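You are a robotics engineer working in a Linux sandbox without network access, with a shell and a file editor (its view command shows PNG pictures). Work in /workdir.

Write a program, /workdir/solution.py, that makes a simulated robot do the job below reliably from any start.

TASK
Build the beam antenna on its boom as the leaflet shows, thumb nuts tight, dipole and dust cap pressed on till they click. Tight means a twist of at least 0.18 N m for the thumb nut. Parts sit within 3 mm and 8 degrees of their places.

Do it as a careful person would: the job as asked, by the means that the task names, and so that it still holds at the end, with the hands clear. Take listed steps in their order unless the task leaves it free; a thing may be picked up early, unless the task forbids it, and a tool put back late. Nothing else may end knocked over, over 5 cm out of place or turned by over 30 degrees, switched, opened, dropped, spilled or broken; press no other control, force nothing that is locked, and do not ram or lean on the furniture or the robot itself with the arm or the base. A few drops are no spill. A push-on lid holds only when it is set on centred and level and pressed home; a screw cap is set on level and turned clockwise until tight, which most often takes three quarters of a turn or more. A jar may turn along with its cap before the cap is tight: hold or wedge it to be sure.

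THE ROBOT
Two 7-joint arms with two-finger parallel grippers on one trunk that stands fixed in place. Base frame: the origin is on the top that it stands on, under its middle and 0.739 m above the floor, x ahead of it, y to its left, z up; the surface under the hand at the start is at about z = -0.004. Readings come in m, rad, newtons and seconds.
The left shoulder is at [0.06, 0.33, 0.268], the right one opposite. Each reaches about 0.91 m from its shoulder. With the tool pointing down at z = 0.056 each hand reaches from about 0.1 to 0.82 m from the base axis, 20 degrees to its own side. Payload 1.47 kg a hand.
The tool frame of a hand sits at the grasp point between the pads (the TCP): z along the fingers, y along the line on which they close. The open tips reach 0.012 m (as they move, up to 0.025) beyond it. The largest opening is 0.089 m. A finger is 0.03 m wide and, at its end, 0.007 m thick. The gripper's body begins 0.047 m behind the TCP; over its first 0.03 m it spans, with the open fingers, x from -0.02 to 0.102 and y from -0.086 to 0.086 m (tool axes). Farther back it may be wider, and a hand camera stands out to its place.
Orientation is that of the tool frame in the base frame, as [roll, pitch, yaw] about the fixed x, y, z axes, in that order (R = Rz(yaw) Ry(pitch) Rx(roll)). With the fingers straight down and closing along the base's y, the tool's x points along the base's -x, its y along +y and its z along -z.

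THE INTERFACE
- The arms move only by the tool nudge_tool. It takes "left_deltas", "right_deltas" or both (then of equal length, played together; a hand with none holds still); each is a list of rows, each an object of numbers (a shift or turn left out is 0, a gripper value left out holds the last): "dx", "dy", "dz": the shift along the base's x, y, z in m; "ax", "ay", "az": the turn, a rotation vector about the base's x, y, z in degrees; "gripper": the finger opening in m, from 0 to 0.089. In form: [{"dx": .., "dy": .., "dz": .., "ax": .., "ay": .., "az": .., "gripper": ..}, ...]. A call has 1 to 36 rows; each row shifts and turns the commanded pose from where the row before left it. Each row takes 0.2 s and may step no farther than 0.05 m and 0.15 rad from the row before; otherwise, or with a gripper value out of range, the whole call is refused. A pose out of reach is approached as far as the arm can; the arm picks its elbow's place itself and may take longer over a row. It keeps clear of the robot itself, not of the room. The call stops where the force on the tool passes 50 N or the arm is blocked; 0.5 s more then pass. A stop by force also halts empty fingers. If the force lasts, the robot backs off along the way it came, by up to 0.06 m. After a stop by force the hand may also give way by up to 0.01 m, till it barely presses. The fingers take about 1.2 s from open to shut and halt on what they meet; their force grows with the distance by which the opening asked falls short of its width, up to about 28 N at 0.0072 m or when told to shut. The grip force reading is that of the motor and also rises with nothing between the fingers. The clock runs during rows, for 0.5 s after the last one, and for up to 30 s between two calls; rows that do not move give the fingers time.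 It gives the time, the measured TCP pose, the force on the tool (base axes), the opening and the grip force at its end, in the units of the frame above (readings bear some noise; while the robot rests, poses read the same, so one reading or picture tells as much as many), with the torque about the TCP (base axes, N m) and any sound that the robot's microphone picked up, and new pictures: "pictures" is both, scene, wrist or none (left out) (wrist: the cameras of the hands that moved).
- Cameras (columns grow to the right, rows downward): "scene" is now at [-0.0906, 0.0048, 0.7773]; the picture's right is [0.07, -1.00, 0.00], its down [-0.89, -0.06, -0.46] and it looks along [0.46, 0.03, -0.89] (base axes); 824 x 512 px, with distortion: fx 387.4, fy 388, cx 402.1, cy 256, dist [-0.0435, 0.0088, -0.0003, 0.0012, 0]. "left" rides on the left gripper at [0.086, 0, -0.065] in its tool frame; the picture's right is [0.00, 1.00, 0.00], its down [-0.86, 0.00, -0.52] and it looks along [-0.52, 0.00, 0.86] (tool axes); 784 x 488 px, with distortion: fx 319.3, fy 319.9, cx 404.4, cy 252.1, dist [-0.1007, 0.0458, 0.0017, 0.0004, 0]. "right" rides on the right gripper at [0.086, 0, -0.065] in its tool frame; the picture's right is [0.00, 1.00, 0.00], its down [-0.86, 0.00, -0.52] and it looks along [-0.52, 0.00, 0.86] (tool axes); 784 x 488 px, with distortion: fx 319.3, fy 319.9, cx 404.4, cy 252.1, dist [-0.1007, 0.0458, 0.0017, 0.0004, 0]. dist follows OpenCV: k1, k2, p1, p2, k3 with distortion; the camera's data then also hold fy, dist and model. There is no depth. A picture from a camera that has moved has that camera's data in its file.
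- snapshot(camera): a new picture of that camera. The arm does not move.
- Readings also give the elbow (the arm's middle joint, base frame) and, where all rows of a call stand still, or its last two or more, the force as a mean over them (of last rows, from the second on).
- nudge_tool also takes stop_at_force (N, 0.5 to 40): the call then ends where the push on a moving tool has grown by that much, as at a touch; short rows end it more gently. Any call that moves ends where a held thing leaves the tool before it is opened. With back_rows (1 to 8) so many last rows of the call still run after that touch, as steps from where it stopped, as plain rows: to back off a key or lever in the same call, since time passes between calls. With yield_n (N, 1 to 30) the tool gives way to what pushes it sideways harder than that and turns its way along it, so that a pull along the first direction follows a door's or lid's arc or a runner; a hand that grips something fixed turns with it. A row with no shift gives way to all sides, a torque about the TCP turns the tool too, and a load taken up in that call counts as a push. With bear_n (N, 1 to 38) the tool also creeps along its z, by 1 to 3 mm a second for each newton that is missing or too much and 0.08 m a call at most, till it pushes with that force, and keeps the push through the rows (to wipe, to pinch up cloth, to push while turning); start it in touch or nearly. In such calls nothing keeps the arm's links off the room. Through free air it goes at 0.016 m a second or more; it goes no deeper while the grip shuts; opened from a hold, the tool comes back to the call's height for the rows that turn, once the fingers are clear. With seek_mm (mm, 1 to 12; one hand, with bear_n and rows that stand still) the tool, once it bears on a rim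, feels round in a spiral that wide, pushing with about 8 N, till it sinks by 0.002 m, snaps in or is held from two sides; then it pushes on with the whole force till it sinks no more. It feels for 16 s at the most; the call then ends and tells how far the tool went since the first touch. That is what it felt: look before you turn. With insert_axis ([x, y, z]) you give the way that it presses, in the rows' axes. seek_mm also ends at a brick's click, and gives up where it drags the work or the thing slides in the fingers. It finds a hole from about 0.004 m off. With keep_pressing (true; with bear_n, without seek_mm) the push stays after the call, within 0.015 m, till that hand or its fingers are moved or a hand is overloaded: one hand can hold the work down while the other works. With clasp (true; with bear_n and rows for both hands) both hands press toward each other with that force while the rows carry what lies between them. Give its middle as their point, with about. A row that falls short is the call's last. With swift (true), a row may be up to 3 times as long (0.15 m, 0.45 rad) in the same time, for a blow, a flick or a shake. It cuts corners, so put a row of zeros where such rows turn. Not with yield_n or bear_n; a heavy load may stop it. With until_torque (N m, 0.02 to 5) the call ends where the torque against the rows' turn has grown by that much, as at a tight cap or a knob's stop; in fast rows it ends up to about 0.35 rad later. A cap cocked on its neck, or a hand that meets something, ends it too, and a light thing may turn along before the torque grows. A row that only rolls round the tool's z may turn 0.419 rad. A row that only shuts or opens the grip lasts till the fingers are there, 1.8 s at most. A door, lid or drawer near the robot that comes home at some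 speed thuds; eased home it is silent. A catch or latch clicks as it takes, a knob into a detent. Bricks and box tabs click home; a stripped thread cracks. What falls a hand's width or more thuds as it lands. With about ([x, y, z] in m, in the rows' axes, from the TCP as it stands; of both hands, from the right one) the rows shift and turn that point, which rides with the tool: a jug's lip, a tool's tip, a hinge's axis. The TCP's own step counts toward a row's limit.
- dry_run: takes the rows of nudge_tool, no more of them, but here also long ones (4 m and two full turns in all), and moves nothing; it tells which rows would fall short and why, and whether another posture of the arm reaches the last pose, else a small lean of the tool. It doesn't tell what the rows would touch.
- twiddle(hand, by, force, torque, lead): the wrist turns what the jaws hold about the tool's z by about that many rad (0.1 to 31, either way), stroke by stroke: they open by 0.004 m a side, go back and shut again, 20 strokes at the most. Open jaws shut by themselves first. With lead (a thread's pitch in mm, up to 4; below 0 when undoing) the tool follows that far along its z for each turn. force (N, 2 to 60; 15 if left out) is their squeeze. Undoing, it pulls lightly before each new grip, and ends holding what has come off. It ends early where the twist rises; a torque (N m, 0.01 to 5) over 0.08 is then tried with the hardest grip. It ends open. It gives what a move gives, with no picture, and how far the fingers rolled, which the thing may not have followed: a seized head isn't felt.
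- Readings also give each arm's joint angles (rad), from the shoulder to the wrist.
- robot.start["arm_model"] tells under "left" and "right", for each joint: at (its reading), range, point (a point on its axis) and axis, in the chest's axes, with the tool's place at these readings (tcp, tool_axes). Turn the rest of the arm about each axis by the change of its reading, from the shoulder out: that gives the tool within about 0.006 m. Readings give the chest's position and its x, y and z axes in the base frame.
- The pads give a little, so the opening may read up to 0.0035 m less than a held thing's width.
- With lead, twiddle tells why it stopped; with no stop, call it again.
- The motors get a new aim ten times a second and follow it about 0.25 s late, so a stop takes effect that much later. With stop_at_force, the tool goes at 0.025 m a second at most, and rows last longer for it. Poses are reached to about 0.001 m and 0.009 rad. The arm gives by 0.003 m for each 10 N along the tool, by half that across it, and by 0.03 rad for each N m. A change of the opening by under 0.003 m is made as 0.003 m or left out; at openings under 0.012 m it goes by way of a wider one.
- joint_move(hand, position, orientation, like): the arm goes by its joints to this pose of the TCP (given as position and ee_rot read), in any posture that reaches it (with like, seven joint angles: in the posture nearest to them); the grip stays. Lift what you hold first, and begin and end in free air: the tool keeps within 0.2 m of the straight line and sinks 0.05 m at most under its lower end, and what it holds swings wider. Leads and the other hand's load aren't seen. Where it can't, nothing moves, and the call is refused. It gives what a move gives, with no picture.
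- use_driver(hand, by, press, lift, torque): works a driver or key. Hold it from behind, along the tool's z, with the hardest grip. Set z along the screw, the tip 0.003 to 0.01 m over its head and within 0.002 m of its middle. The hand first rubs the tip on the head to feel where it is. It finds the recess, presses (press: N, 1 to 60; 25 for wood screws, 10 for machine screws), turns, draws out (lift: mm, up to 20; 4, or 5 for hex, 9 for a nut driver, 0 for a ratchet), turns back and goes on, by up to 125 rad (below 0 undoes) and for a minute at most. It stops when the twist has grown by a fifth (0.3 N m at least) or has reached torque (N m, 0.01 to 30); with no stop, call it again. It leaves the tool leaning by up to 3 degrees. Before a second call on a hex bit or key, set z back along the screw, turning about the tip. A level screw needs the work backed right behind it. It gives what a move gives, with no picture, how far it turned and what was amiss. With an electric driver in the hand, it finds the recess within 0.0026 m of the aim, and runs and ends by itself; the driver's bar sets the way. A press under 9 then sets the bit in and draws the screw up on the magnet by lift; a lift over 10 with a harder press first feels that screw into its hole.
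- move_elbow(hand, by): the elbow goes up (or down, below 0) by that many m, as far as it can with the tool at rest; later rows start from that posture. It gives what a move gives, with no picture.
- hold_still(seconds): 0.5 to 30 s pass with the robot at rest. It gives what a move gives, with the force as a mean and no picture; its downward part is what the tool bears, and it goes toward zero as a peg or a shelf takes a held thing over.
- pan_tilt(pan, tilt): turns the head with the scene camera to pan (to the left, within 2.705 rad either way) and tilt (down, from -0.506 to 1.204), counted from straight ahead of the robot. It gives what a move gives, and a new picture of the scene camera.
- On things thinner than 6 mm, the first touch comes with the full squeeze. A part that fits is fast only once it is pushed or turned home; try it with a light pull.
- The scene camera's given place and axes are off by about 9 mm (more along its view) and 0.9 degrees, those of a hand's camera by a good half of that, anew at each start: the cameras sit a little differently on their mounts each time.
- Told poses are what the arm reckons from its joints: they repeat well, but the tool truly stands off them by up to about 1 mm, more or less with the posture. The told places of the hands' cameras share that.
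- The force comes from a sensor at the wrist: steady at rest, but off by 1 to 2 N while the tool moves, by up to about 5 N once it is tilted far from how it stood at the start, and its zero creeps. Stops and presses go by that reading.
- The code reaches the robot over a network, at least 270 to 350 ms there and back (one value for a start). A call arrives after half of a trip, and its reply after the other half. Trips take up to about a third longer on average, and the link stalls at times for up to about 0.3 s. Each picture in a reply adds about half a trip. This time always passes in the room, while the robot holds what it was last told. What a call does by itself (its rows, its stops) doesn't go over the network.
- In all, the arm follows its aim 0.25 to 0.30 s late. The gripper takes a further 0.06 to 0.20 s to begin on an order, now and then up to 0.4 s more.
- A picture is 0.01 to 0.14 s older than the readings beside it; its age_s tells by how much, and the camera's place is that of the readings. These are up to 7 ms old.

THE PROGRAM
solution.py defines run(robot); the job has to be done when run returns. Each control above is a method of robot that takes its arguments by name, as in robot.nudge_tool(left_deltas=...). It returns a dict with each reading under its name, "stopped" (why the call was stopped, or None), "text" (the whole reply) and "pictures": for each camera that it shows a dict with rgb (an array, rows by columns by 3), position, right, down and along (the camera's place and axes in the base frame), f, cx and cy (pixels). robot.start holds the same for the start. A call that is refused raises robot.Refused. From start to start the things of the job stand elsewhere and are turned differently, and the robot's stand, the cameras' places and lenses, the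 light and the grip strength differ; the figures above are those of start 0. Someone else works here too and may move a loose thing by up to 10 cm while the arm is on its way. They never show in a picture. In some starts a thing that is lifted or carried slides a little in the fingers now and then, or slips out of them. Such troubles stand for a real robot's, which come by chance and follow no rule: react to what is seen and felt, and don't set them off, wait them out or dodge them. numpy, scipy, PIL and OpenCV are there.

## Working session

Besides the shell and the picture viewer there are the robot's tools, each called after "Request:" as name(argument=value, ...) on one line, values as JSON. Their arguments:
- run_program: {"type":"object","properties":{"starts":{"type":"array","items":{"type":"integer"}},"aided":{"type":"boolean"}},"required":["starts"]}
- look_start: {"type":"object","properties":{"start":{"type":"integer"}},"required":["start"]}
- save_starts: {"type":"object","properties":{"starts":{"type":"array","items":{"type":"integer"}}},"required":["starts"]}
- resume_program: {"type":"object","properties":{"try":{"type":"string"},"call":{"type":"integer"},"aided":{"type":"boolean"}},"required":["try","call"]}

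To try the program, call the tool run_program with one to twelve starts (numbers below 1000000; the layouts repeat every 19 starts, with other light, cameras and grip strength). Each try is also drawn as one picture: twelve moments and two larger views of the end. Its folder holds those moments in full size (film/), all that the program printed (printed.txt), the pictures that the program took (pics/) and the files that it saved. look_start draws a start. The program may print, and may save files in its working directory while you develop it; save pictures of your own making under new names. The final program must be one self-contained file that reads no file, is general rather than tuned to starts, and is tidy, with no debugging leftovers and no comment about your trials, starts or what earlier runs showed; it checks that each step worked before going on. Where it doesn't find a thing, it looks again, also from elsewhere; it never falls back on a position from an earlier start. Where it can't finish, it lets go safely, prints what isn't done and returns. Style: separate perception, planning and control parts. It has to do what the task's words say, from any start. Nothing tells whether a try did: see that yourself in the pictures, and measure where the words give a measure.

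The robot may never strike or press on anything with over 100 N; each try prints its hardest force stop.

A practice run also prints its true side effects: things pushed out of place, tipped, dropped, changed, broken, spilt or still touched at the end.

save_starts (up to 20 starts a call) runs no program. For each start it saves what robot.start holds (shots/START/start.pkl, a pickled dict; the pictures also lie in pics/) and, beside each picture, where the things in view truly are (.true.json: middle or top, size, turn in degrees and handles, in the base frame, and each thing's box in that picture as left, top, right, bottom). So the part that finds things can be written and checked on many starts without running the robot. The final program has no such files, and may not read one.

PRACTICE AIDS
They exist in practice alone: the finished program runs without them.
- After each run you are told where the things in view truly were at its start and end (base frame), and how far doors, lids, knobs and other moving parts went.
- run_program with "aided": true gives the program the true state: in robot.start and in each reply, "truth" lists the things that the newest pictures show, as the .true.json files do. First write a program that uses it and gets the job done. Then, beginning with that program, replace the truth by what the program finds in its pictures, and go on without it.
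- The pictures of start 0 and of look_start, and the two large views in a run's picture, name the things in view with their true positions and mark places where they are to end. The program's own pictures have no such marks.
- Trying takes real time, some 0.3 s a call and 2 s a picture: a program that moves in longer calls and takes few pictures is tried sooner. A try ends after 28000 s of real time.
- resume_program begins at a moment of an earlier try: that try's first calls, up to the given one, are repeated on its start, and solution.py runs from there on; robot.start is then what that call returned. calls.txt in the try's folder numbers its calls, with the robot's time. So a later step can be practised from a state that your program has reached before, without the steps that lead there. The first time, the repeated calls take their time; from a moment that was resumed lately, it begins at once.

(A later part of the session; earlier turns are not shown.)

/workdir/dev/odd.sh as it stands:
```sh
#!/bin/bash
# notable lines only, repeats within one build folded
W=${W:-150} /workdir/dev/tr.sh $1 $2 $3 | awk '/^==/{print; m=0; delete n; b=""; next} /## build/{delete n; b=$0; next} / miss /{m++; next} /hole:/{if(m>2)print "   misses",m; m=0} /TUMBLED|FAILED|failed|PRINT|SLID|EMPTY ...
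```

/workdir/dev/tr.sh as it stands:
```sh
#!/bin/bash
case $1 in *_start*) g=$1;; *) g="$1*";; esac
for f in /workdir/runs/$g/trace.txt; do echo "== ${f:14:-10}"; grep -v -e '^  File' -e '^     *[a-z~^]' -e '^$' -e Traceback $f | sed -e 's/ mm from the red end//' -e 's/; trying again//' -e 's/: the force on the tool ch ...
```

```bash
cd /workdir && ls && ls dev src && N=1 W=120 dev/odd.sh 031 | head -150
```

```text
dev
pics
runs
shots
solution.py
src
start0
truths.txt
dev:
ba.py
base0.py
build.sh
calls.py
debug.py
dims.py
e1.py
e28.py
e28b.py
e29.py
ed.py
hooks.py
inhand.py
k0.py
kin0.py
lib.py
mont.py
mounts.pkl
odd.sh
ortho.py
replay.py
seehand.py
slides.pkl
slides0.pkl
slides1.pkl
t.py
t1.py
t10.py
t2.py
t3.py
t4.py
t5.py
t6.py
t7.py
t8.py
t9.py
t_64.py
t_64b.py
t_all.py
t_cap.py
t_cover.py
t_drops.py
t_guard.py
t_hand.py
t_meet.py
t_pl.py
t_plug.py
t_push.py
t_push2.py
t_put.py
t_re.py
t_re2.py
t_re3.py
t_ref.py
t_side.py
t_slide.py
t_slide2.py
t_slide3.py
t_slide4.py
tr.sh
x1.py
x2.py
x3.py
x_drag.py
x_flip.py
x_guard.py
x_shove.py
x_side.py
x_thread.py
x_tumble.py

src:
a_head.py
b_shapes.py
b_skinds.py
c_view.py
d_find.py
d_scene.py
e_arm.py
f_plan.py
f_seats.py
g_control.py
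h_job.py
== 031_start106
 56 87 ## build saddle 31
 76 124 > joint_move {} z252.6 F [0.2, -0.1, -0.1] heard: thud | stopped (right hand): the held thing left the tool
 80 129 PRINT the right arm stopped: stopped (right hand): the held thing left the tool
 82 130 ## near_seat right saddle 31 mm from 
277 437 ## build red element 31
297 471 inspect SLID [ 0. -1.1 0.3] sup 0.85 open 12.0 err [-0.4 -0.2 -0.1] yaw -61.0 tilt 0
318 499 ## build gold element 186
337 532 inspect SLID [-0.1 -1.1 0.3] sup 0.84 open 12.0 err [-0.4 0.3 0.1] yaw -61.0 tilt 0
361 565 ## build green element 271
380 599 inspect SLID [ 0. -1.2 0.2] sup 0.82 open 12.0 err [ 0.1 0.1 -0.7] yaw -61.0 tilt 0
402 629 ## build blue element 356
422 664 inspect SLID [ 0. -1.5 0.2] sup 0.77 open 12.0 err [-0.3 -0.3 -0.4] yaw -61.0 tilt 0
743 1752 ## build dust cap 106
797 1841 PRINT The antenna is built.
797 1841 END cpu 75
== 031_start107
264 419 ## build gold element 186
283 451 inspect SLID [ 0.1 -1.5 0.1] sup 0.75 open 12.0 err [-0.5 -0.6 0.7] yaw -58.0 tilt 0
347 551 ## build blue element 356
368 587 inspect SLID [ 0. -1.4 0.1] sup 0.86 open 12.0 err [0.3 0. 1.1] yaw -58.0 tilt 0
684 1672 ## build dust cap 106
754 1782 PRINT The antenna is built.
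754 1782 END cpu 69
== 031_start76
 57 93 ## build saddle 31
 79 127 EMPTY saddle [221.6 57.7 1.2 | 0.0 0.0 -171.8]
 87 144 identify saddle [382.9 -180.1 3.3 | -75.2 90.0 24.7] 0.68 err [-0.1 -1.1 0.3] yaw 66.0 tilt 90
100 165 inspect SLID [ 6.7 -6.4 -2.9] sup 0.89 open 29.9 err [ 0.3 -0.5 9. ] yaw 88.0 tilt 90
100 165 ## pass_on right
118 198 ## put_down left
120 205 REFUSED joint_move was refused: it found no way there; nothing moved
253 426 ## build saddle 356
275 466 EMPTY saddle [80.3 25.4 1.2 | 0.0 0.0 -171.8]
357 601 ## build gold element 186
383 646 inspect SLID [0.1 2.8 0. ] sup 0.82 open 12.0 err [-0.4 0.1 -0.2] yaw -82.0 tilt 0
799 1912 ## build dust cap 106
826 1956 inspect SLID [ 0. -1.5 0. ] sup 0.50 open 20.8 err [0.6 0.5 1.3] yaw 147.0 tilt 0
857 2002 ## press_home right dust cap 106 mm fr
896 2062 PRINT The antenna is built.
896 2062 END cpu 92
== 031_start77
264 430 ## build gold element 186
285 467 inspect SLID [-0. -1.4 0.2] sup 0.85 open 12.0 err [0.3 0.5 1.1] yaw -91.0 tilt 0
561 1381 ## build thumb nut 356
580 1413 inspect SLID [ 0.4 1.3 -0.1] sup 0.73 open 25.6 err [-0.8 -0.6 0.3] yaw -13.0 tilt 16
616 1620 ## build dipole 106
624 1634 identify dipole [323.9 275.7 21.2 | -15.3 -90.0 -134.8] 0.64 err [-0.1 -0.3 1.2] yaw -123.0 tilt 90
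638 1662 ## pass_on left
703 1768 ## build dust cap 106
760 1861 ## press_home right dust cap 106 mm fr
798 1920 PRINT The antenna is built.
798 1920 END cpu 71
== 031_start79
249 407 ## build red element 31
268 442 inspect SLID [-0.9 -1.9 -0.1] sup 0.76 open 11.9 err [ 0.8 -0.7 0.4] yaw -60.0 tilt 1
268 442 ## put_down left
315 524 ## build gold element 186
336 562 ## put_down left
388 660 ## build green element 271
409 698 inspect SLID [-0.6 -1.1 0.1] sup 0.77 open 11.9 err [ 0.2 -0.6 -0.5] yaw -60.0 tilt 0
409 698 ## put_down left
457 782 ## build blue element 356
477 821 ## put_down left
752 1869 ## build dipole 106
760 1883 identify dipole [375.5 382.0 10.3 | -99.6 -87.6 41.7] 0.76 err [ 0.5 -1. 0.3] yaw 32.0 tilt 90
772 1906 ## pass_on left
839 2012 ## build dust cap 106
898 2103 ## press_home right dust cap 106 mm fr
935 2161 PRINT The antenna is built.
935 2161 END cpu 96
== 031_start80
223 353 ## build red element 31
243 389 inspect SLID [-0. -1.1 0.4] sup 0.81 open 11.9 err [-0.9 -0.3 0.5] yaw -52.0 tilt 1
264 419 ## build gold element 186
283 453 inspect SLID [-1.1 -1.9 0.3] sup 0.80 open 11.9 err [-1.1 0.1 0.4] yaw -52.0 tilt 0
283 453 ## put_down left
306 499 > {'stop_at_force': 8} z70.1 F [-0.4, 0.3, -0.3] stopped in row 10 (left hand): the held thing left the tool
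312 506 PRINT the gold element slipped out of the fingers
395 636 ## build blue element 356
414 669 inspect SLID [-0.3 -1.2 0.2] sup 0.78 open 11.9 err [-0.4 0.4 0.1] yaw -51.0 tilt 0
414 669 ## put_down left
692 1728 ## build dipole 106
700 1745 identify dipole [322.1 235.4 13.0 | 108.6 90.0 17.8] 0.63 err [0.1 0.4 0. ] yaw -25.0 tilt 90
709 1773 > {'stop_at_force': 4} z36.4 F [-0.9, 0.1, 1.6] stopped in row 10 (left hand) TOUCH
713 1780 PRINT the hand met something beside the dipole
743 1843 ## pass_on right
800 1934 ## build dust cap 106
865 2036 PRINT The antenna is built.
865 2036 END cpu 98
== 031_start81
 96 149 ## build saddle 186
125 195 inspect SLID [ 0. 2.7 -0. ] sup 0.70 open 24.1 err [-0.4 -0.7 -0.8] yaw 81.0 tilt 0
225 351 ## build red element 31
251 394 inspect SLID [0. 1.8 0. ] sup 0.90 open 11.9 err [-0.3 0.4 0.3] yaw -99.0 tilt 0
266 415 ## build gold element 186
285 447 inspect SLID [-0. -1.8 0.1] sup 0.87 open 11.9 err [-0.8 0.1 0.4] yaw -95.0 tilt 0
513 1101 ## build thumb nut 271
520 1117 identify thumb nut [271.3 -452.1 7.8 | 39.4 -4.2 1.6] 0.75 err [-0.7 -0.1 -0.2] yaw 34.0 tilt 42
533 1137 ## put_down right
534 1137 REFUSED joint_move was refused: it found no way there; nothing moved
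653 1630 ## build dipole 106
661 1644 identify dipole [383.2 442.1 13.1 | 49.3 90.0 -47.2] 0.72 err [-0.8 0.1 1.1] yaw 81.0 tilt 90
673 1667 ## pass_on left
694 1703 inspect SLID [-0.1 1.8 0.4] sup 0.70 open 30.1 err [0.6 0.2 1.2] yaw -99.0 tilt 1
723 1744 ## build dust cap 106
769 1816 PRINT The antenna is built.
769 1816 END cpu 74
== 031_start84
227 375 ## build red element 31
248 412 inspect SLID [ 0. -1. 0.4] sup 0.82 open 12.0 err [0.3 0.8 0.7] yaw -91.0 tilt 0
268 442 ## build gold element 186
290 481 inspect SLID [-0.1 -1.7 0.4] sup 0.77 open 12.0 err [0.1 0. 0.5] yaw -91.0 tilt 0
351 577 ## build blue element 356
370 612 inspect SLID [ 0.1 -1.4 0.3] sup 0.83 open 12.0 err [ 0.2 -0.2 0.3] yaw -91.0 tilt 1
629 1636 ## build dipole 106
637 1651 identify dipole [295.9 370.7 18.1 | 80.7 83.1 -16.9] 0.71 err [-0.1 -0.3 0.1] yaw 180.0 tilt 91
650 1677 ## pass_on left
731 1806 ## build dust cap 106
760 1861 inspect SLID [ 0. -1.2 0. ] sup 0.84 open 20.9 err [ 0.2 -0.7 0.2] yaw -126.0 tilt 0
791 1907 PRINT The antenna is built.
791 1907 END cpu 77
== 031_start90
221 353 ## build red element 31
250 406 inspect SLID [ 0. -1.2 0.2] sup 0.86 open 12.1 err [-0.7 0.5 -0.6] yaw -88.0 tilt 0
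275 442 ## build gold element 186
296 482 ## put_down left
388 633 ## build blue element 356
408 667 ## put_down left
752 1830 ## build dust cap 106
815 1931 PRINT The antenna is built.
815 1931 END cpu 77
== 031_start92
   misses 5
182 309 ## build saddle 271
202 344 ## put_down right
   misses 3
392 660 ## build green element 271
411 696 inspect SLID [ 0.1 -1.3 0.2] sup 0.83 open 11.9 err [-0.5 0.6 -0.5] yaw -99.0 tilt 1
792 1944 ## build dust cap 106
858 2052 PRINT The antenna is built.
858 2052 END cpu 83
== 031_start93
   misses 6
275 417 ## build red element 31
295 449 inspect SLID [ 0. -1.6 0.3] sup 0.88 open 12.2 err [ 0.7 -0.2 1. ] yaw -89.0 tilt 0
400 613 ## build blue element 356
426 656 inspect SLID [ 0.1 -1.2 0.2] sup 0.78 open 12.2 err [ 0. -0.4 1.5] yaw -102.0 tilt 0
670 1646 ## build dipole 106
678 1661 identify dipole [215.9 283.6 12.7 | 52.6 -90.0 -138.6] 0.72 err [-0.1 0.6 0.7] yaw -176.0 tilt 90
```

```bash
cd /workdir && cat dev/build.sh && wc -l src/*.py && cat src/a_head.py src/b_shapes.py src/b_skinds.py src/c_view.py
```

```text
#!/bin/bash
# build.sh [final | experiment-file]
cd /workdir
if [ "$1" = final ]; then cat src/*.py > solution.py; else
{ echo "import os; os.environ['OMP_NUM_THREADS']=os.environ['OPENBLAS_NUM_THREADS']='1'"; cat src/*.py; sed -e '/^exec(HOOKS)/{r dev/hooks.py' -e 'd}' dev/debug.py; [ -n "$1" ] && cat dev/$1.py; } > solution.py; fi
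python -m py_compile solution.py && rm -rf __pycache__ && wc -l solution.py
    96 src/a_head.py
   222 src/b_shapes.py
    40 src/b_skinds.py
   199 src/c_view.py
   191 src/d_find.py
    35 src/d_scene.py
   115 src/e_arm.py
   510 src/f_plan.py
    41 src/f_seats.py
   213 src/g_control.py
   704 src/h_job.py
  2366 total
"""Builds the beam antenna: saddles, elements, thumb nuts, dipole and dust cap.

Parts of this file: geometry, shapes, perception, planning, control, the job.
Lengths are in metres, angles in radians, and poses are 4 x 4 matrices.
"""
import contextlib
import itertools

import cv2
import numpy as np
from scipy.spatial import ConvexHull
from scipy.spatial.transform import Rotation

# ======================================================================
# Geometry
# ======================================================================

MM = 0.001
DEG = np.pi / 180
X, Y, Z = np.eye(3)


def unit(v):
    v = np.asarray(v, float)
    return v / np.maximum(np.linalg.norm(v, axis=-1, keepdims=True), 1e-12)


def length(v):
    return np.linalg.norm(v, axis=-1)


def turn(vector):
    """Rotation matrix of a rotation vector."""
    return Rotation.from_rotvec(vector).as_matrix()


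def turn_vector(matrix):
    return Rotation.from_matrix(matrix).as_rotvec()


def angle_between(a, b):
    return np.arccos(np.clip((unit(a) * unit(b)).sum(-1), -1, 1))


def align(a, b):
    """The shortest rotation that takes direction a to direction b."""
    axis = np.cross(a, b)
    if length(axis) < 1e-9:
        axis = np.cross(a, [0.6, 0.48, 0.64])
    return turn(unit(axis) * angle_between(a, b))


def pose(place=(0, 0, 0), axes=np.eye(3)):
    matrix = np.eye(4)
    matrix[:3, :3], matrix[:3, 3] = axes, place
    return matrix


def inverse(p):
    return pose(-p[:3, :3].T @ p[:3, 3], p[:3, :3].T)


def apply(p, points):
    return np.asarray(points) @ p[:3, :3].T + p[:3, 3]


def shifted(p, by):
    return pose(p[:3, 3] + by, p[:3, :3])


def stepped(p, step):
    """The pose after a shift and a turn, both given in its own axes."""
    return p @ pose(step[:3], turn(step[3:]))


def step_between(a, b):
    d = inverse(a) @ b
    return np.r_[d[:3, 3], turn_vector(d[:3, :3])]


def levelled(p):
    """The pose with the axis that is nearest to upright set exactly so."""
    axis = p[:3, np.abs(p[2, :3]).argmax()]
    return pose(p[:3, 3], align(axis * np.sign(axis[2]), Z) @ p[:3, :3])


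def heading(v):
    return np.arctan2(v[1], v[0])


def bearing(angle):
    return np.array([np.cos(angle), np.sin(angle), 0.0])


def wrap(angle):
    return (angle + np.pi) % (2 * np.pi) - np.pi


# ======================================================================
# Shapes: what the things look like (measures in mm)
# ======================================================================

# Weights of red, green and blue that are higher on a material than around it.
TINTS = {
    "black": (-0.33, -0.34, -0.33),
    "white": (0.33, 0.34, 0.33),
    "brass": (0.6, 0.5, -0.95),
    "wood": (1.2, -0.2, -1.0),
    "orange": (0.9, -0.5, -0.4),
    "red": (0.8, -1.1, 0.3),
    "gold": (0.3, 0.7, -1.0),
    "green": (-1.0, 1.1, -0.1),
    "blue": (-0.9, -0.1, 1.0),
}


def block(x, y, z, rounding=0.0):
    """Corners of a block with the given ranges, its edges rounded."""
    corners = np.array(list(itertools.product(x, y, z)), float)
    if not rounding:
        return corners
    out = np.sign(corners - corners.mean(0))
    cuts = 0.586 * rounding * (1 - np.eye(3))
    return (corners[:, None] - out[:, None] * cuts).reshape(-1, 3)


def rod(a, b, radius, sides=24):
    """Corners of a round bar from a to b."""
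    angles = np.arange(sides) * 2 * np.pi / sides
    ring = np.c_[np.cos(angles), np.sin(angles), 0 * angles] @ align(Z, np.subtract(b, a)).T
    return np.r_[a + radius * ring, b + radius * ring]


class Shape:
    """Convex pieces, each of one material, with points sampled along their edges.

    A piece without a material hides others but gives no edges. A disc is
    (middle, outward axis, radius, material): a round patch of that material,
    or, with a negative radius, a hole in it.
    With top_only, just the face that is turned up to the light gives edges.
    """

    def __init__(self, pieces, discs=(), spacing=1.5, top_only=False):
        self.top_only = top_only
        self.pieces = [np.asarray(corners, float) * MM for corners, _ in pieces]
        self.materials = [material for _, material in pieces]
        self.corners = np.concatenate(self.pieces)
        self.radius = length(self.corners).max()
        hulls = [ConvexHull(p) for p in self.pieces]
        planes = [np.unique(h.equations.round(7), axis=0) for h in hulls]
        self.planes = np.concatenate(planes)
        self.first_plane = np.cumsum([0] + [len(p) for p in planes[:-1]])
        rows = []
        for hull, material in zip(hulls, self.materials):
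            if material:
                rows += self._edge_rows(hull, TINTS[material], spacing * MM)
        rows = np.array(rows)
        outside = rows[:, :3] + 0.2 * MM * unit(rows[:, 6:9] + rows[:, 9:12])
        rows = list(rows[self.distance(outside) > 0])
        for middle, axis, radius, material in discs:
            count = round(2 * np.pi * abs(radius) / 1.2)
            for spoke in rod(np.zeros(3), axis, 1.0, count)[:count]:
                rows.append(np.r_[(middle + radius * spoke) * MM, np.cross(axis, spoke),
                                  axis, spoke, TINTS[material], 1])
        rows = np.array(rows)
        self.points, self.along, self.face_a, self.face_b, self.tint = np.split(rows[:, :15], 5, 1)
        self.on_disc = rows[:, 15] > 0
        self.samples = self.points[::max(1, len(rows) // 40)]
        tints = np.array([TINTS.get(m, (0, 0, 0)) for m in self.materials])
        self.alike = (self.tint[:, None] == tints).all(2)

    @staticmethod
    def _edge_rows(hull, tint, spacing):
        rows = []
        for i, neighbours in enumerate(hull.neighbors):
            for k, j in enumerate(neighbours):
                face_a, face_b = hull.equations[[i, j], :3]
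                if j > i and face_a @ face_b < 0.9999:
                    a, b = hull.points[np.delete(hull.simplices[i], k)]
                    count = round(length(b - a) / spacing)
                    rows += [np.r_[a + (b - a) * (n + 0.5) / count, unit(b - a), face_a, face_b, tint, 0]
                             for n in range(count)]
        return rows

    def distance(self, points):
        """About how far points lie outside the shape."""
        heights = points @ self.planes[:, :3].T + self.planes[:, 3]
        return np.maximum.reduceat(heights, self.first_plane, 1).min(1)

    def crossings(self, eye, points):
        """Where the lines from eye (0) through points (1) enter each piece; inf for a miss."""
        height = self.planes[:, :3] @ eye + self.planes[:, 3]
        slope = (points - eye) @ self.planes[:, :3].T
        at = -height / np.where(np.abs(slope) < 1e-12, 1e-12, slope)
        enter = np.maximum.reduceat(np.where(slope < 0, at, 0), self.first_plane, 1)
        leave = np.minimum.reduceat(np.where(slope < 0, np.inf, at), self.first_plane, 1)
        return np.where(enter < leave, enter, np.inf)

    def outline(self, place, eye):
        """Numbers of the edge points on the outline seen from eye, and their outward directions."""
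        if self.top_only:
            up_a, up_b = self.face_a @ place[2, :3] > 0.707, self.face_b @ place[2, :3] > 0.707
            index = np.flatnonzero(up_a | (up_b & ~self.on_disc))
            return index, np.where(up_a[:, None], self.face_b, self.face_a)[index]
        eye = apply(inverse(place), eye)
        sight = unit(eye - self.points)
        facing_a, facing_b = (self.face_a * sight).sum(1), (self.face_b * sight).sum(1)
        index = np.flatnonzero(np.where(self.on_disc, facing_a > 0.3, facing_a * facing_b < 0))
        out = unit(np.cross(self.along[index], sight[index]))
        disc = self.on_disc[index]
        away = self.face_b[index] + ~disc[:, None] * self.face_a[index]
        out *= np.sign((out * away).sum(1))[:, None]
        beside = self.points[index] + 0.5 * MM * np.where(disc[:, None], self.face_a[index], out)
        at = self.crossings(eye, beside)
        hidden = (at < 1).any(1)
        blends = (np.isfinite(at) & self.alike[index]).any(1) & ~disc
        return index[~hidden & ~blends], out[~hidden & ~blends]


def tip_reach(opening):
    """How far the finger tips stand beyond the TCP; they swing out on their links as they shut."""
    return np.sqrt(0.055 ** 2 - (opening / 2 - 0.009) ** 2) - 0.0297


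def prism(profile, axis, ends):
    """Corners of a flat profile drawn out along an axis."""
    return np.array([np.insert(p, axis, end) for p in np.array(profile, float) for end in ends])


def finger_plate(half_width, faces, root, tip, rounding):
    arc = np.linspace(0, np.pi / 2, 4)
    profile = [(side * (half_width - rounding + rounding * np.cos(a)), tip - rounding + rounding * np.sin(a))
               for side in (1, -1) for a in arc]
    return prism(profile + [(half_width, root), (-half_width, root)], 1, faces)


def finger_pieces(opening):
    """Both fingers in the tool's axes."""
    half, tip = opening / MM / 2, tip_reach(opening) / MM
    pieces = []
    for side in (1, -1):
        def faces(a, b):
            return side * (half + a), side * (half + b)
        pieces += [(finger_plate(14.8, faces(0, 3), tip - 42, tip - 1.6, 3.2), "black"),
                   (finger_plate(15.1, faces(2.2, 7.45), tip - 44, tip, 3.2), "black"),
                   (finger_plate(8, faces(6, 13.7), tip - 44, tip - 7.6, 7), "black"),
                   (block((-12, 17), faces(-1, 22), (tip - 60, tip - 38)), None),
                   (block((-12, 12), faces(-1, 42), (tip - 80, tip - 50)), None)]
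    return pieces


STUD_PLACES = (-163, -8, 77, 162)
STUD_TOP = 96
BOOM_TOP = 70
SOCKET_PLACE = -88
SOCKET_TOP = 84.3
ELEMENT_LENGTHS = {"red": 186, "gold": 160, "green": 153, "blue": 146}


def boom_shape():
    """x runs from the red end to the black end; the origin is under the middle, on the bench."""
    return Shape([(block((-186.4, 186.2), (-9.85, 9.85), (BOOM_TOP - 0.3, BOOM_TOP)), "white"),
                  (block((-186.4, 186.2), (-9.3, 9.3), (50, BOOM_TOP - 0.3)), None),
                  (block((-193.7, -186.4), (-10.5, 10.5), (49.5, 70.5)), "red"),
                  (block((186.2, 193.1), (-10.5, 10.5), (49.5, 70.5)), "black"),
                  (block((SOCKET_PLACE - 14.6, SOCKET_PLACE + 14.8), (-19.6, 19.6), (BOOM_TOP, SOCKET_TOP), 1), "black"),
                  (block((-112.5, 107), (-59.6, 59.6), (0, 14.9), 2), "black"),
                  (rod((-3, 0, 15), (-3, 0, 50), 12, 12), None)]
                 + [(rod((x, 0, BOOM_TOP), (x, 0, STUD_TOP - 0.4), 2.8, 12), "white") for x in STUD_PLACES],
                 spacing=2.5)


def saddle_shape():
    """Two legs that straddle the boom, and above them a groove along y."""
    pieces = [(block((-11.92, 11.92), (-14.9, 14.9), (-2.8, 6.5)), "black")]
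    for side in (1, -1):
        leg = [(10.5, -2), (10.5, -8), (12, -9.8), (13.9, -9.8), (14.8, -8.3), (14.8, -2)]
        rib = [(6.3, 6), (6.3, 8.9), (8.2, 10.35), (10.85, 10.35), (11.87, 9), (11.87, 6)]
        pieces += [(prism(np.array(leg) * (side, 1), 0, (-11.8, 11.8)), "black"),
                   (prism(np.array(rib) * (side, 1), 1, (-14.8, 14.8)), "black")]
    return Shape(pieces, [(6.5 * Z, Z, 3.5, "black"), (-2.8 * Z, -Z, 3.5, "black")])


def dipole_shape():
    """A box with the plug below, the connector above and the loop along y."""
    pieces = [(block((-14.85, 14.85), (-20, 20), (-10.7, 9), 2.9), "white"),
              (block((-5.9, 5.9), (-9.9, 9.9), (-19.3, -9), 1), "brass"),
              (rod(8.9 * Z, 19 * Z, 6.9), None)]
    for side in (1, -1):
        bend = [(10.5 * np.cos(a), side * (72.4 + 10.5 * np.sin(a)), -0.2) for a in np.linspace(0, np.pi, 5)]
        path = np.array([(10.5, side * 19, -0.2)] + bend + [(-10.5, side * 19, -0.2)])
        pieces += [(rod(a, b, 1.8, 8), "white") for a, b in zip(path, path[1:])]
    return Shape(pieces, [(19.1 * Z, Z, 6, "white")], spacing=2.5)


def element_shape(colour):
    half = ELEMENT_LENGTHS[colour] / 2 - 0.2
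    return Shape([(block((-5.75, 5.75), (-half, half), (-4, 4)), colour)],
                 [(4 * side * Z, side * Z, -3.55, colour) for side in (1, -1)], spacing=2, top_only=True)


def nut_shape():
    """A wheel with a collar below."""
    return Shape([(rod(-2.5 * Z, 7.1 * Z, 12.5, 48), "brass"), (rod(-6.8 * Z, -2.5 * Z, 6.4), "brass")],
                 [(7.1 * Z, Z, 12.4, "white"), (-2.5 * Z, -Z, 12.4, "white"),
                  (7.1 * Z, Z, 3.4, "black"), (-6.8 * Z, -Z, 3.4, "black")])


BOOM = boom_shape()
SADDLE = saddle_shape()
DIPOLE = dipole_shape()
NUT = nut_shape()
CAP = Shape([(rod(-6.8 * Z, 6.8 * Z, 10.35, 48), "orange")], [(-6.8 * Z, -Z, 7.5, "black")])
LEAFLET = Shape([(prism([(-96, 2), (-95, 1), (43, 264), (44, 263)], 0, (-210, 210)), "white")], spacing=8)
RACK_BLOCKS = [((-100, 100), (-60, 60), (0, 6)), ((57, 93), (-23, 23), (6, 20)),
               ((-100, 50), (39, 51), (6, 18)), ((-100, 50), (-51, -39), (6, 18))]
RACK = Shape([(block(*ranges), "wood") for ranges in RACK_BLOCKS], spacing=5, top_only=True)
BOARD = Shape([(block((-95, 95), (-100, 100), (7.5, 8)), "white")], spacing=6)


class Kind:
    """A sort of part.

    jaws lists the part's axes along which it can be gripped, each with its width;
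    tips is the height of the finger tips over the part's origin in a grip from above;
    rests are the ways it can lie; spins is how many turns about z look the same (0: all);
    flat is the thickness of a long part's ends, and how far past their middle the tips reach from the edge;
    bounds are the ranges of boxes that hold the part between them.
    """

    def __init__(self, name, shape, colour, jaws, tips, rests, spins, flat=None, bounds=None):
        self.name, self.shape, self.colour, self.spins, self.flat = name, shape, colour, spins, flat
        self.jaws = [(side * axis, width * MM) for axis, width in jaws for side in (1, -1)]
        self.tips = tips * MM
        self.rests = [turn(np.multiply(rest, DEG)) for rest in rests]
        self.bounds = bounds or [np.c_[shape.corners.min(0), shape.corners.max(0)] / MM]
        self.long = shape.radius > 0.05

    def alikes(self, place):
        """The poses that cannot be told from this one."""
        count = self.spins or 24
        return [place @ pose(axes=turn(2 * np.pi * i / count * Z)) for i in range(count)]


def round_jaws(width):
    return [(bearing(a * DEG), width) for a in range(0, 180, 15)]


SADDLES = Kind("saddle", SADDLE, "black", [(X, 24), (Y, 30)], -1.5,
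               [(0, 0, 0), (0, 90, 0), (90, 0, 0), (180, 0, 0), (18, 0, 0)], 2)
NUTS = Kind("thumb nut", NUT, "brass", round_jaws(26), -4, [(0, 0, 0), (180, 0, 0), (35, 0, 0), (90, 0, 0)], 0)
CAPS = Kind("dust cap", CAP, "orange", round_jaws(21), -3.5, [(0, 0, 0), (180, 0, 0), (30, 0, 0), (90, 0, 0)], 0)
DIPOLES = Kind("dipole", DIPOLE, "white", [(X, 30)], -6.5,
               [(0, a, 0) for a in (0, 90, -90, 40, -40, 135, -135, 180)], 2, (4, 11),
               [((-15, 15), (-85, 85), (-11, 9.5)), ((-7, 7), (-7, 7), (-19, 19))])
ELEMENTS = [Kind(colour + " element", element_shape(colour), colour, [(X, 12)], -2.5,
                 [(0, 0, 0), (0, 90, 0)], 2, (8, 3)) for colour in ELEMENT_LENGTHS]
PUSH_FITS = DIPOLES, CAPS


# ======================================================================
# Perception
# ======================================================================

class View:
    """A picture and its camera. mount is how the camera truly sits, from where it is told to be."""

    def __init__(self, picture, mount=np.eye(4)):
        self.rgb = cv2.GaussianBlur(np.asarray(picture["rgb"], np.float32), (0, 0), 0.7)
        axes = np.stack([picture["right"], picture["down"], picture["along"]], 1)
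        self.told = pose(picture["position"], turn(turn_vector(axes)))
        self.pose = self.told @ mount
        self.focal = np.array([picture["f"], picture.get("fy", picture["f"])])
        self.centre = np.array([picture["cx"], picture["cy"]])
        self.dist = np.asarray(picture.get("dist", np.zeros(5)), float)
        self.blocked = np.zeros(self.rgb.shape[:2], np.uint8)

    @property
    def eye(self):
        return self.pose[:3, 3]

    def _distort(self, xy):
        k1, k2, p1, p2, k3 = self.dist
        x, y = xy[..., 0], xy[..., 1]
        r2 = np.minimum(x * x + y * y, 3.0)
        gain = 1 + r2 * (k1 + r2 * (k2 + r2 * k3))
        return np.stack([x * gain + 2 * p1 * x * y + p2 * (r2 + 2 * x * x),
                         y * gain + 2 * p2 * x * y + p1 * (r2 + 2 * y * y)], -1)

    def project(self, points):
        seen = (np.asarray(points) - self.eye) @ self.pose[:3, :3]
        xy = np.clip(seen[..., :2] / np.maximum(seen[..., 2:], 0.005), -8, 8)
        return self._distort(xy) * self.focal + self.centre

    def ray(self, pixels):
        goal = (np.asarray(pixels, float) - self.centre) / self.focal
        xy = goal.copy()
        for _ in range(12):
            xy += 0.8 * (goal - self._distort(xy))
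        return unit(np.concatenate([xy, np.ones_like(xy[..., :1])], -1)) @ self.pose[:3, :3].T

    def on_level(self, pixels, height):
        """Where the pixels' rays reach that height."""
        ray = self.ray(pixels)
        return self.eye + ray * (height - self.eye[2]) / np.minimum(ray[..., 2:], -1e-3)

    def shows(self, pixels, margin=3):
        """Which pixels lie in the picture and are not covered."""
        size = np.array(self.blocked.shape[::-1])
        inside = ((pixels >= margin) & (pixels < size - 1 - margin)).all(-1)
        at = np.clip(np.round(pixels), 0, size - 1).astype(int)
        return inside & (self.blocked[at[..., 1], at[..., 0]] == 0)

    def sample(self, pixels, image=None):
        pixels = np.asarray(pixels, np.float32)
        return cv2.remap(self.rgb if image is None else image, pixels[..., 0], pixels[..., 1],
                         cv2.INTER_LINEAR, borderMode=cv2.BORDER_REPLICATE)

    def silhouette(self, pieces, place, grow=0):
        """Mask of the pixels that convex pieces cover."""
        mask = np.zeros_like(self.blocked)
        for piece in pieces:
            points = apply(place, piece)
            points = points[unit(points - self.eye) @ self.pose[:3, 2] > 0.15]
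            if len(points) < 3:
                continue
            rim = cv2.convexHull(np.round(16 * self.project(points)).astype(np.int32))
            cv2.fillConvexPoly(mask, rim, 1, shift=4)
            if grow:
                cv2.polylines(mask, [rim], True, 1, 2 * grow, shift=4)
        return mask

    def cover(self, middles, radii):
        """Marks what lies behind these balls as covered."""
        rings = [rod(m, m + MM * unit(m - self.eye), 1.15 * r, 10) for m, r in zip(middles, radii) if r > 0.01]
        self.blocked |= self.silhouette(rings, np.eye(4))


class Edges:
    """A shape's outline in one view, and how far from it the picture has matching edges."""

    def __init__(self, view, shape, place, reach):
        index, out = shape.outline(place, view.eye)
        points = apply(place, shape.points[index])
        pixels = view.project(points)
        keep = view.shows(pixels)
        index, out, self.points, self.pixels = index[keep], out[keep], points[keep], pixels[keep]
        slopes = np.stack([view.project(self.points + 1e-4 * d) - self.pixels for d in (X, Y, Z)], 2) / 1e-4
        along = np.einsum("nij,nj->ni", slopes, shape.along[index] @ place[:3, :3].T)
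        away = np.einsum("nij,nj->ni", slopes, out @ place[:3, :3].T)
        self.normal = unit(along[:, ::-1] * [1, -1])
        self.normal *= np.sign((self.normal * away).sum(1))[:, None]
        self.slope = np.einsum("ni,nij->nj", self.normal, slopes)
        self.miss, self.strength = np.zeros((2, len(index)))
        if len(index):
            self._search(view, shape.tint[index], reach)

    def _search(self, view, tint, reach):
        offsets = np.arange(-2 * reach - 2, 2 * reach + 3) / 2
        colours = view.sample(self.pixels[:, None] + offsets[:, None] * self.normal[:, None])
        profile = np.einsum("nsc,nc->ns", colours, tint)
        fall, offsets = profile[:, :-2] - profile[:, 2:], offsets[1:-1]
        peaks = (fall[:, 1:-1] >= fall[:, :-2]) & (fall[:, 1:-1] > fall[:, 2:])
        merit = peaks * np.sqrt(np.maximum(fall[:, 1:-1], 0)) / (1 + (offsets[1:-1] / reach) ** 2)
        best, rows = merit.argmax(1) + 1, np.arange(len(fall))
        before, top, after = fall[rows, best - 1], fall[rows, best], fall[rows, best + 1]
        self.miss = offsets[best] + np.clip(0.25 * (after - before) / np.maximum(2 * top - before - after, 1e-6), -0.25, 0.25)
        self.strength = np.clip((merit.max(1) ** 2 - 2.0) / 6.0, 0, 1)

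    def weights(self, reach):
        return self.strength / (1 + (self.miss / (0.35 * reach)) ** 2) / (0.5 * reach) ** 2

    def by_step(self, frame):
        """How the outline moves for a small step of all its points in the axes of frame."""
        axes = frame[:3, :3]
        return np.c_[self.slope @ axes, np.cross(self.points - frame[:3, 3], self.slope) @ axes]


def leeway(shifts, turns, axes=np.eye(3)):
    """Stiffness of a guess that may be off by so many mm along, and degrees about, the axes."""
    spread = np.r_[np.broadcast_to(shifts, 3) * MM, np.broadcast_to(turns, 3) * DEG]
    both = np.kron(np.eye(2), axes)
    return both / spread ** 2 @ both.T


def fit_pose(views, shape, guess, stiffness, reaches=(8, 8, 5, 5, 3, 3, 2, 2)):
    """Moves a shape from the guess onto its edges in the views, searching so many pixels in each round."""
    place = guess
    for reach in reaches:
        normal, push = stiffness.copy(), -stiffness @ step_between(guess, place)
        for view in views:
            edges = Edges(view, shape, place, reach)
            slope = edges.by_step(place)
            weighted = slope.T * edges.weights(reach)
            normal += weighted @ slope
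            push += weighted @ edges.miss
        place = stepped(place, np.linalg.solve(normal, push))
    return place


def edge_votes(views, shape, place):
    found = [Edges(view, shape, place, 3) for view in views]
    return np.concatenate([e.strength * np.exp(-(e.miss / 1.5) ** 2) for e in found])


def support(views, shape, place):
    """The share of a shape's outline that the views bear out."""
    votes = edge_votes(views, shape, place)
    return votes.sum() / (len(votes) + 3)


def scan(view, shape, middle, spans, step, turn_span, turn_step):
    """Tries a grid of level shifts and turns around a pose; gives the best pose and its merit up to 1."""
    shifts = np.array(list(itertools.product(*[np.arange(-s, s + step / 2, step) for s in spans], [0])))
    best, best_merit = middle, -np.inf
    for angle in np.arange(-turn_span, turn_span + turn_step / 2, turn_step):
        place = pose(middle[:3, 3], turn(angle * Z) @ middle[:3, :3])
        index, out = shape.outline(place, view.eye)
        some = slice(None, None, max(1, len(index) // 60))
        points, out = apply(place, shape.points[index[some]]), 0.8 * step * out[some] @ place[:3, :3].T
        inner, outer = view.project(points - out + shifts[:, None]), view.project(points + out + shifts[:, None])
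        contrast = ((view.sample(inner) - view.sample(outer)) * shape.tint[index[some]]).sum(2)
        merits = (np.tanh(contrast / 20) * view.shows(inner)).mean(1)
        if merits.max() > best_merit:
            best, best_merit = shifted(place, shifts[merits.argmax()]), merits.max()
    return best, best_merit


def calibrate(views, tools, opening, boom):
    """Finds a hand camera's true mount, and the boom, from views of the boom and of the hand's own fingers."""
    fingers = Shape(finger_pieces(opening))
    mount = np.eye(4)
    boom = level = levelled(boom)
    stiffness = np.zeros((12, 12))
    stiffness[:6, :6], stiffness[6:, 6:] = leeway((4, 4, 10), 0.5), leeway(30, (0.02, 0.02, 5))
    rounds = [(reach, False) for reach in (30, 20, 12, 8, 4)] + [(reach, True) for reach in (14, 14, 10, 7, 5, 3, 3, 2, 2)]
    for reach, with_boom in rounds:
        normal = stiffness.copy()
        push = -stiffness @ np.r_[step_between(np.eye(4), mount), step_between(level, boom)]
        for view, tool in zip(views, tools):
            view.pose = view.told @ mount
            view.blocked[:] = 0
            edges = Edges(view, fingers, tool, min(reach, 3) if with_boom else reach)
            terms = [(edges, np.c_[-edges.by_step(view.pose), np.zeros((len(edges.miss), 6))], 0.3)]
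            if with_boom:
                view.blocked = view.silhouette(fingers.pieces, tool, 6)
                edges = Edges(view, BOOM, boom, reach)
                terms.append((edges, np.c_[-edges.by_step(view.pose), edges.by_step(boom)], 1.0))
            for edges, slope, share in terms:
                weighted = slope.T * edges.weights(reach) * share
                normal += weighted @ slope
                push += weighted @ edges.miss
        step = np.linalg.solve(normal, push)
        mount, boom = stepped(mount, step[:6]), stepped(boom, step[6:])
    for view in views:
        view.pose = view.told @ mount
    return mount, boom
```

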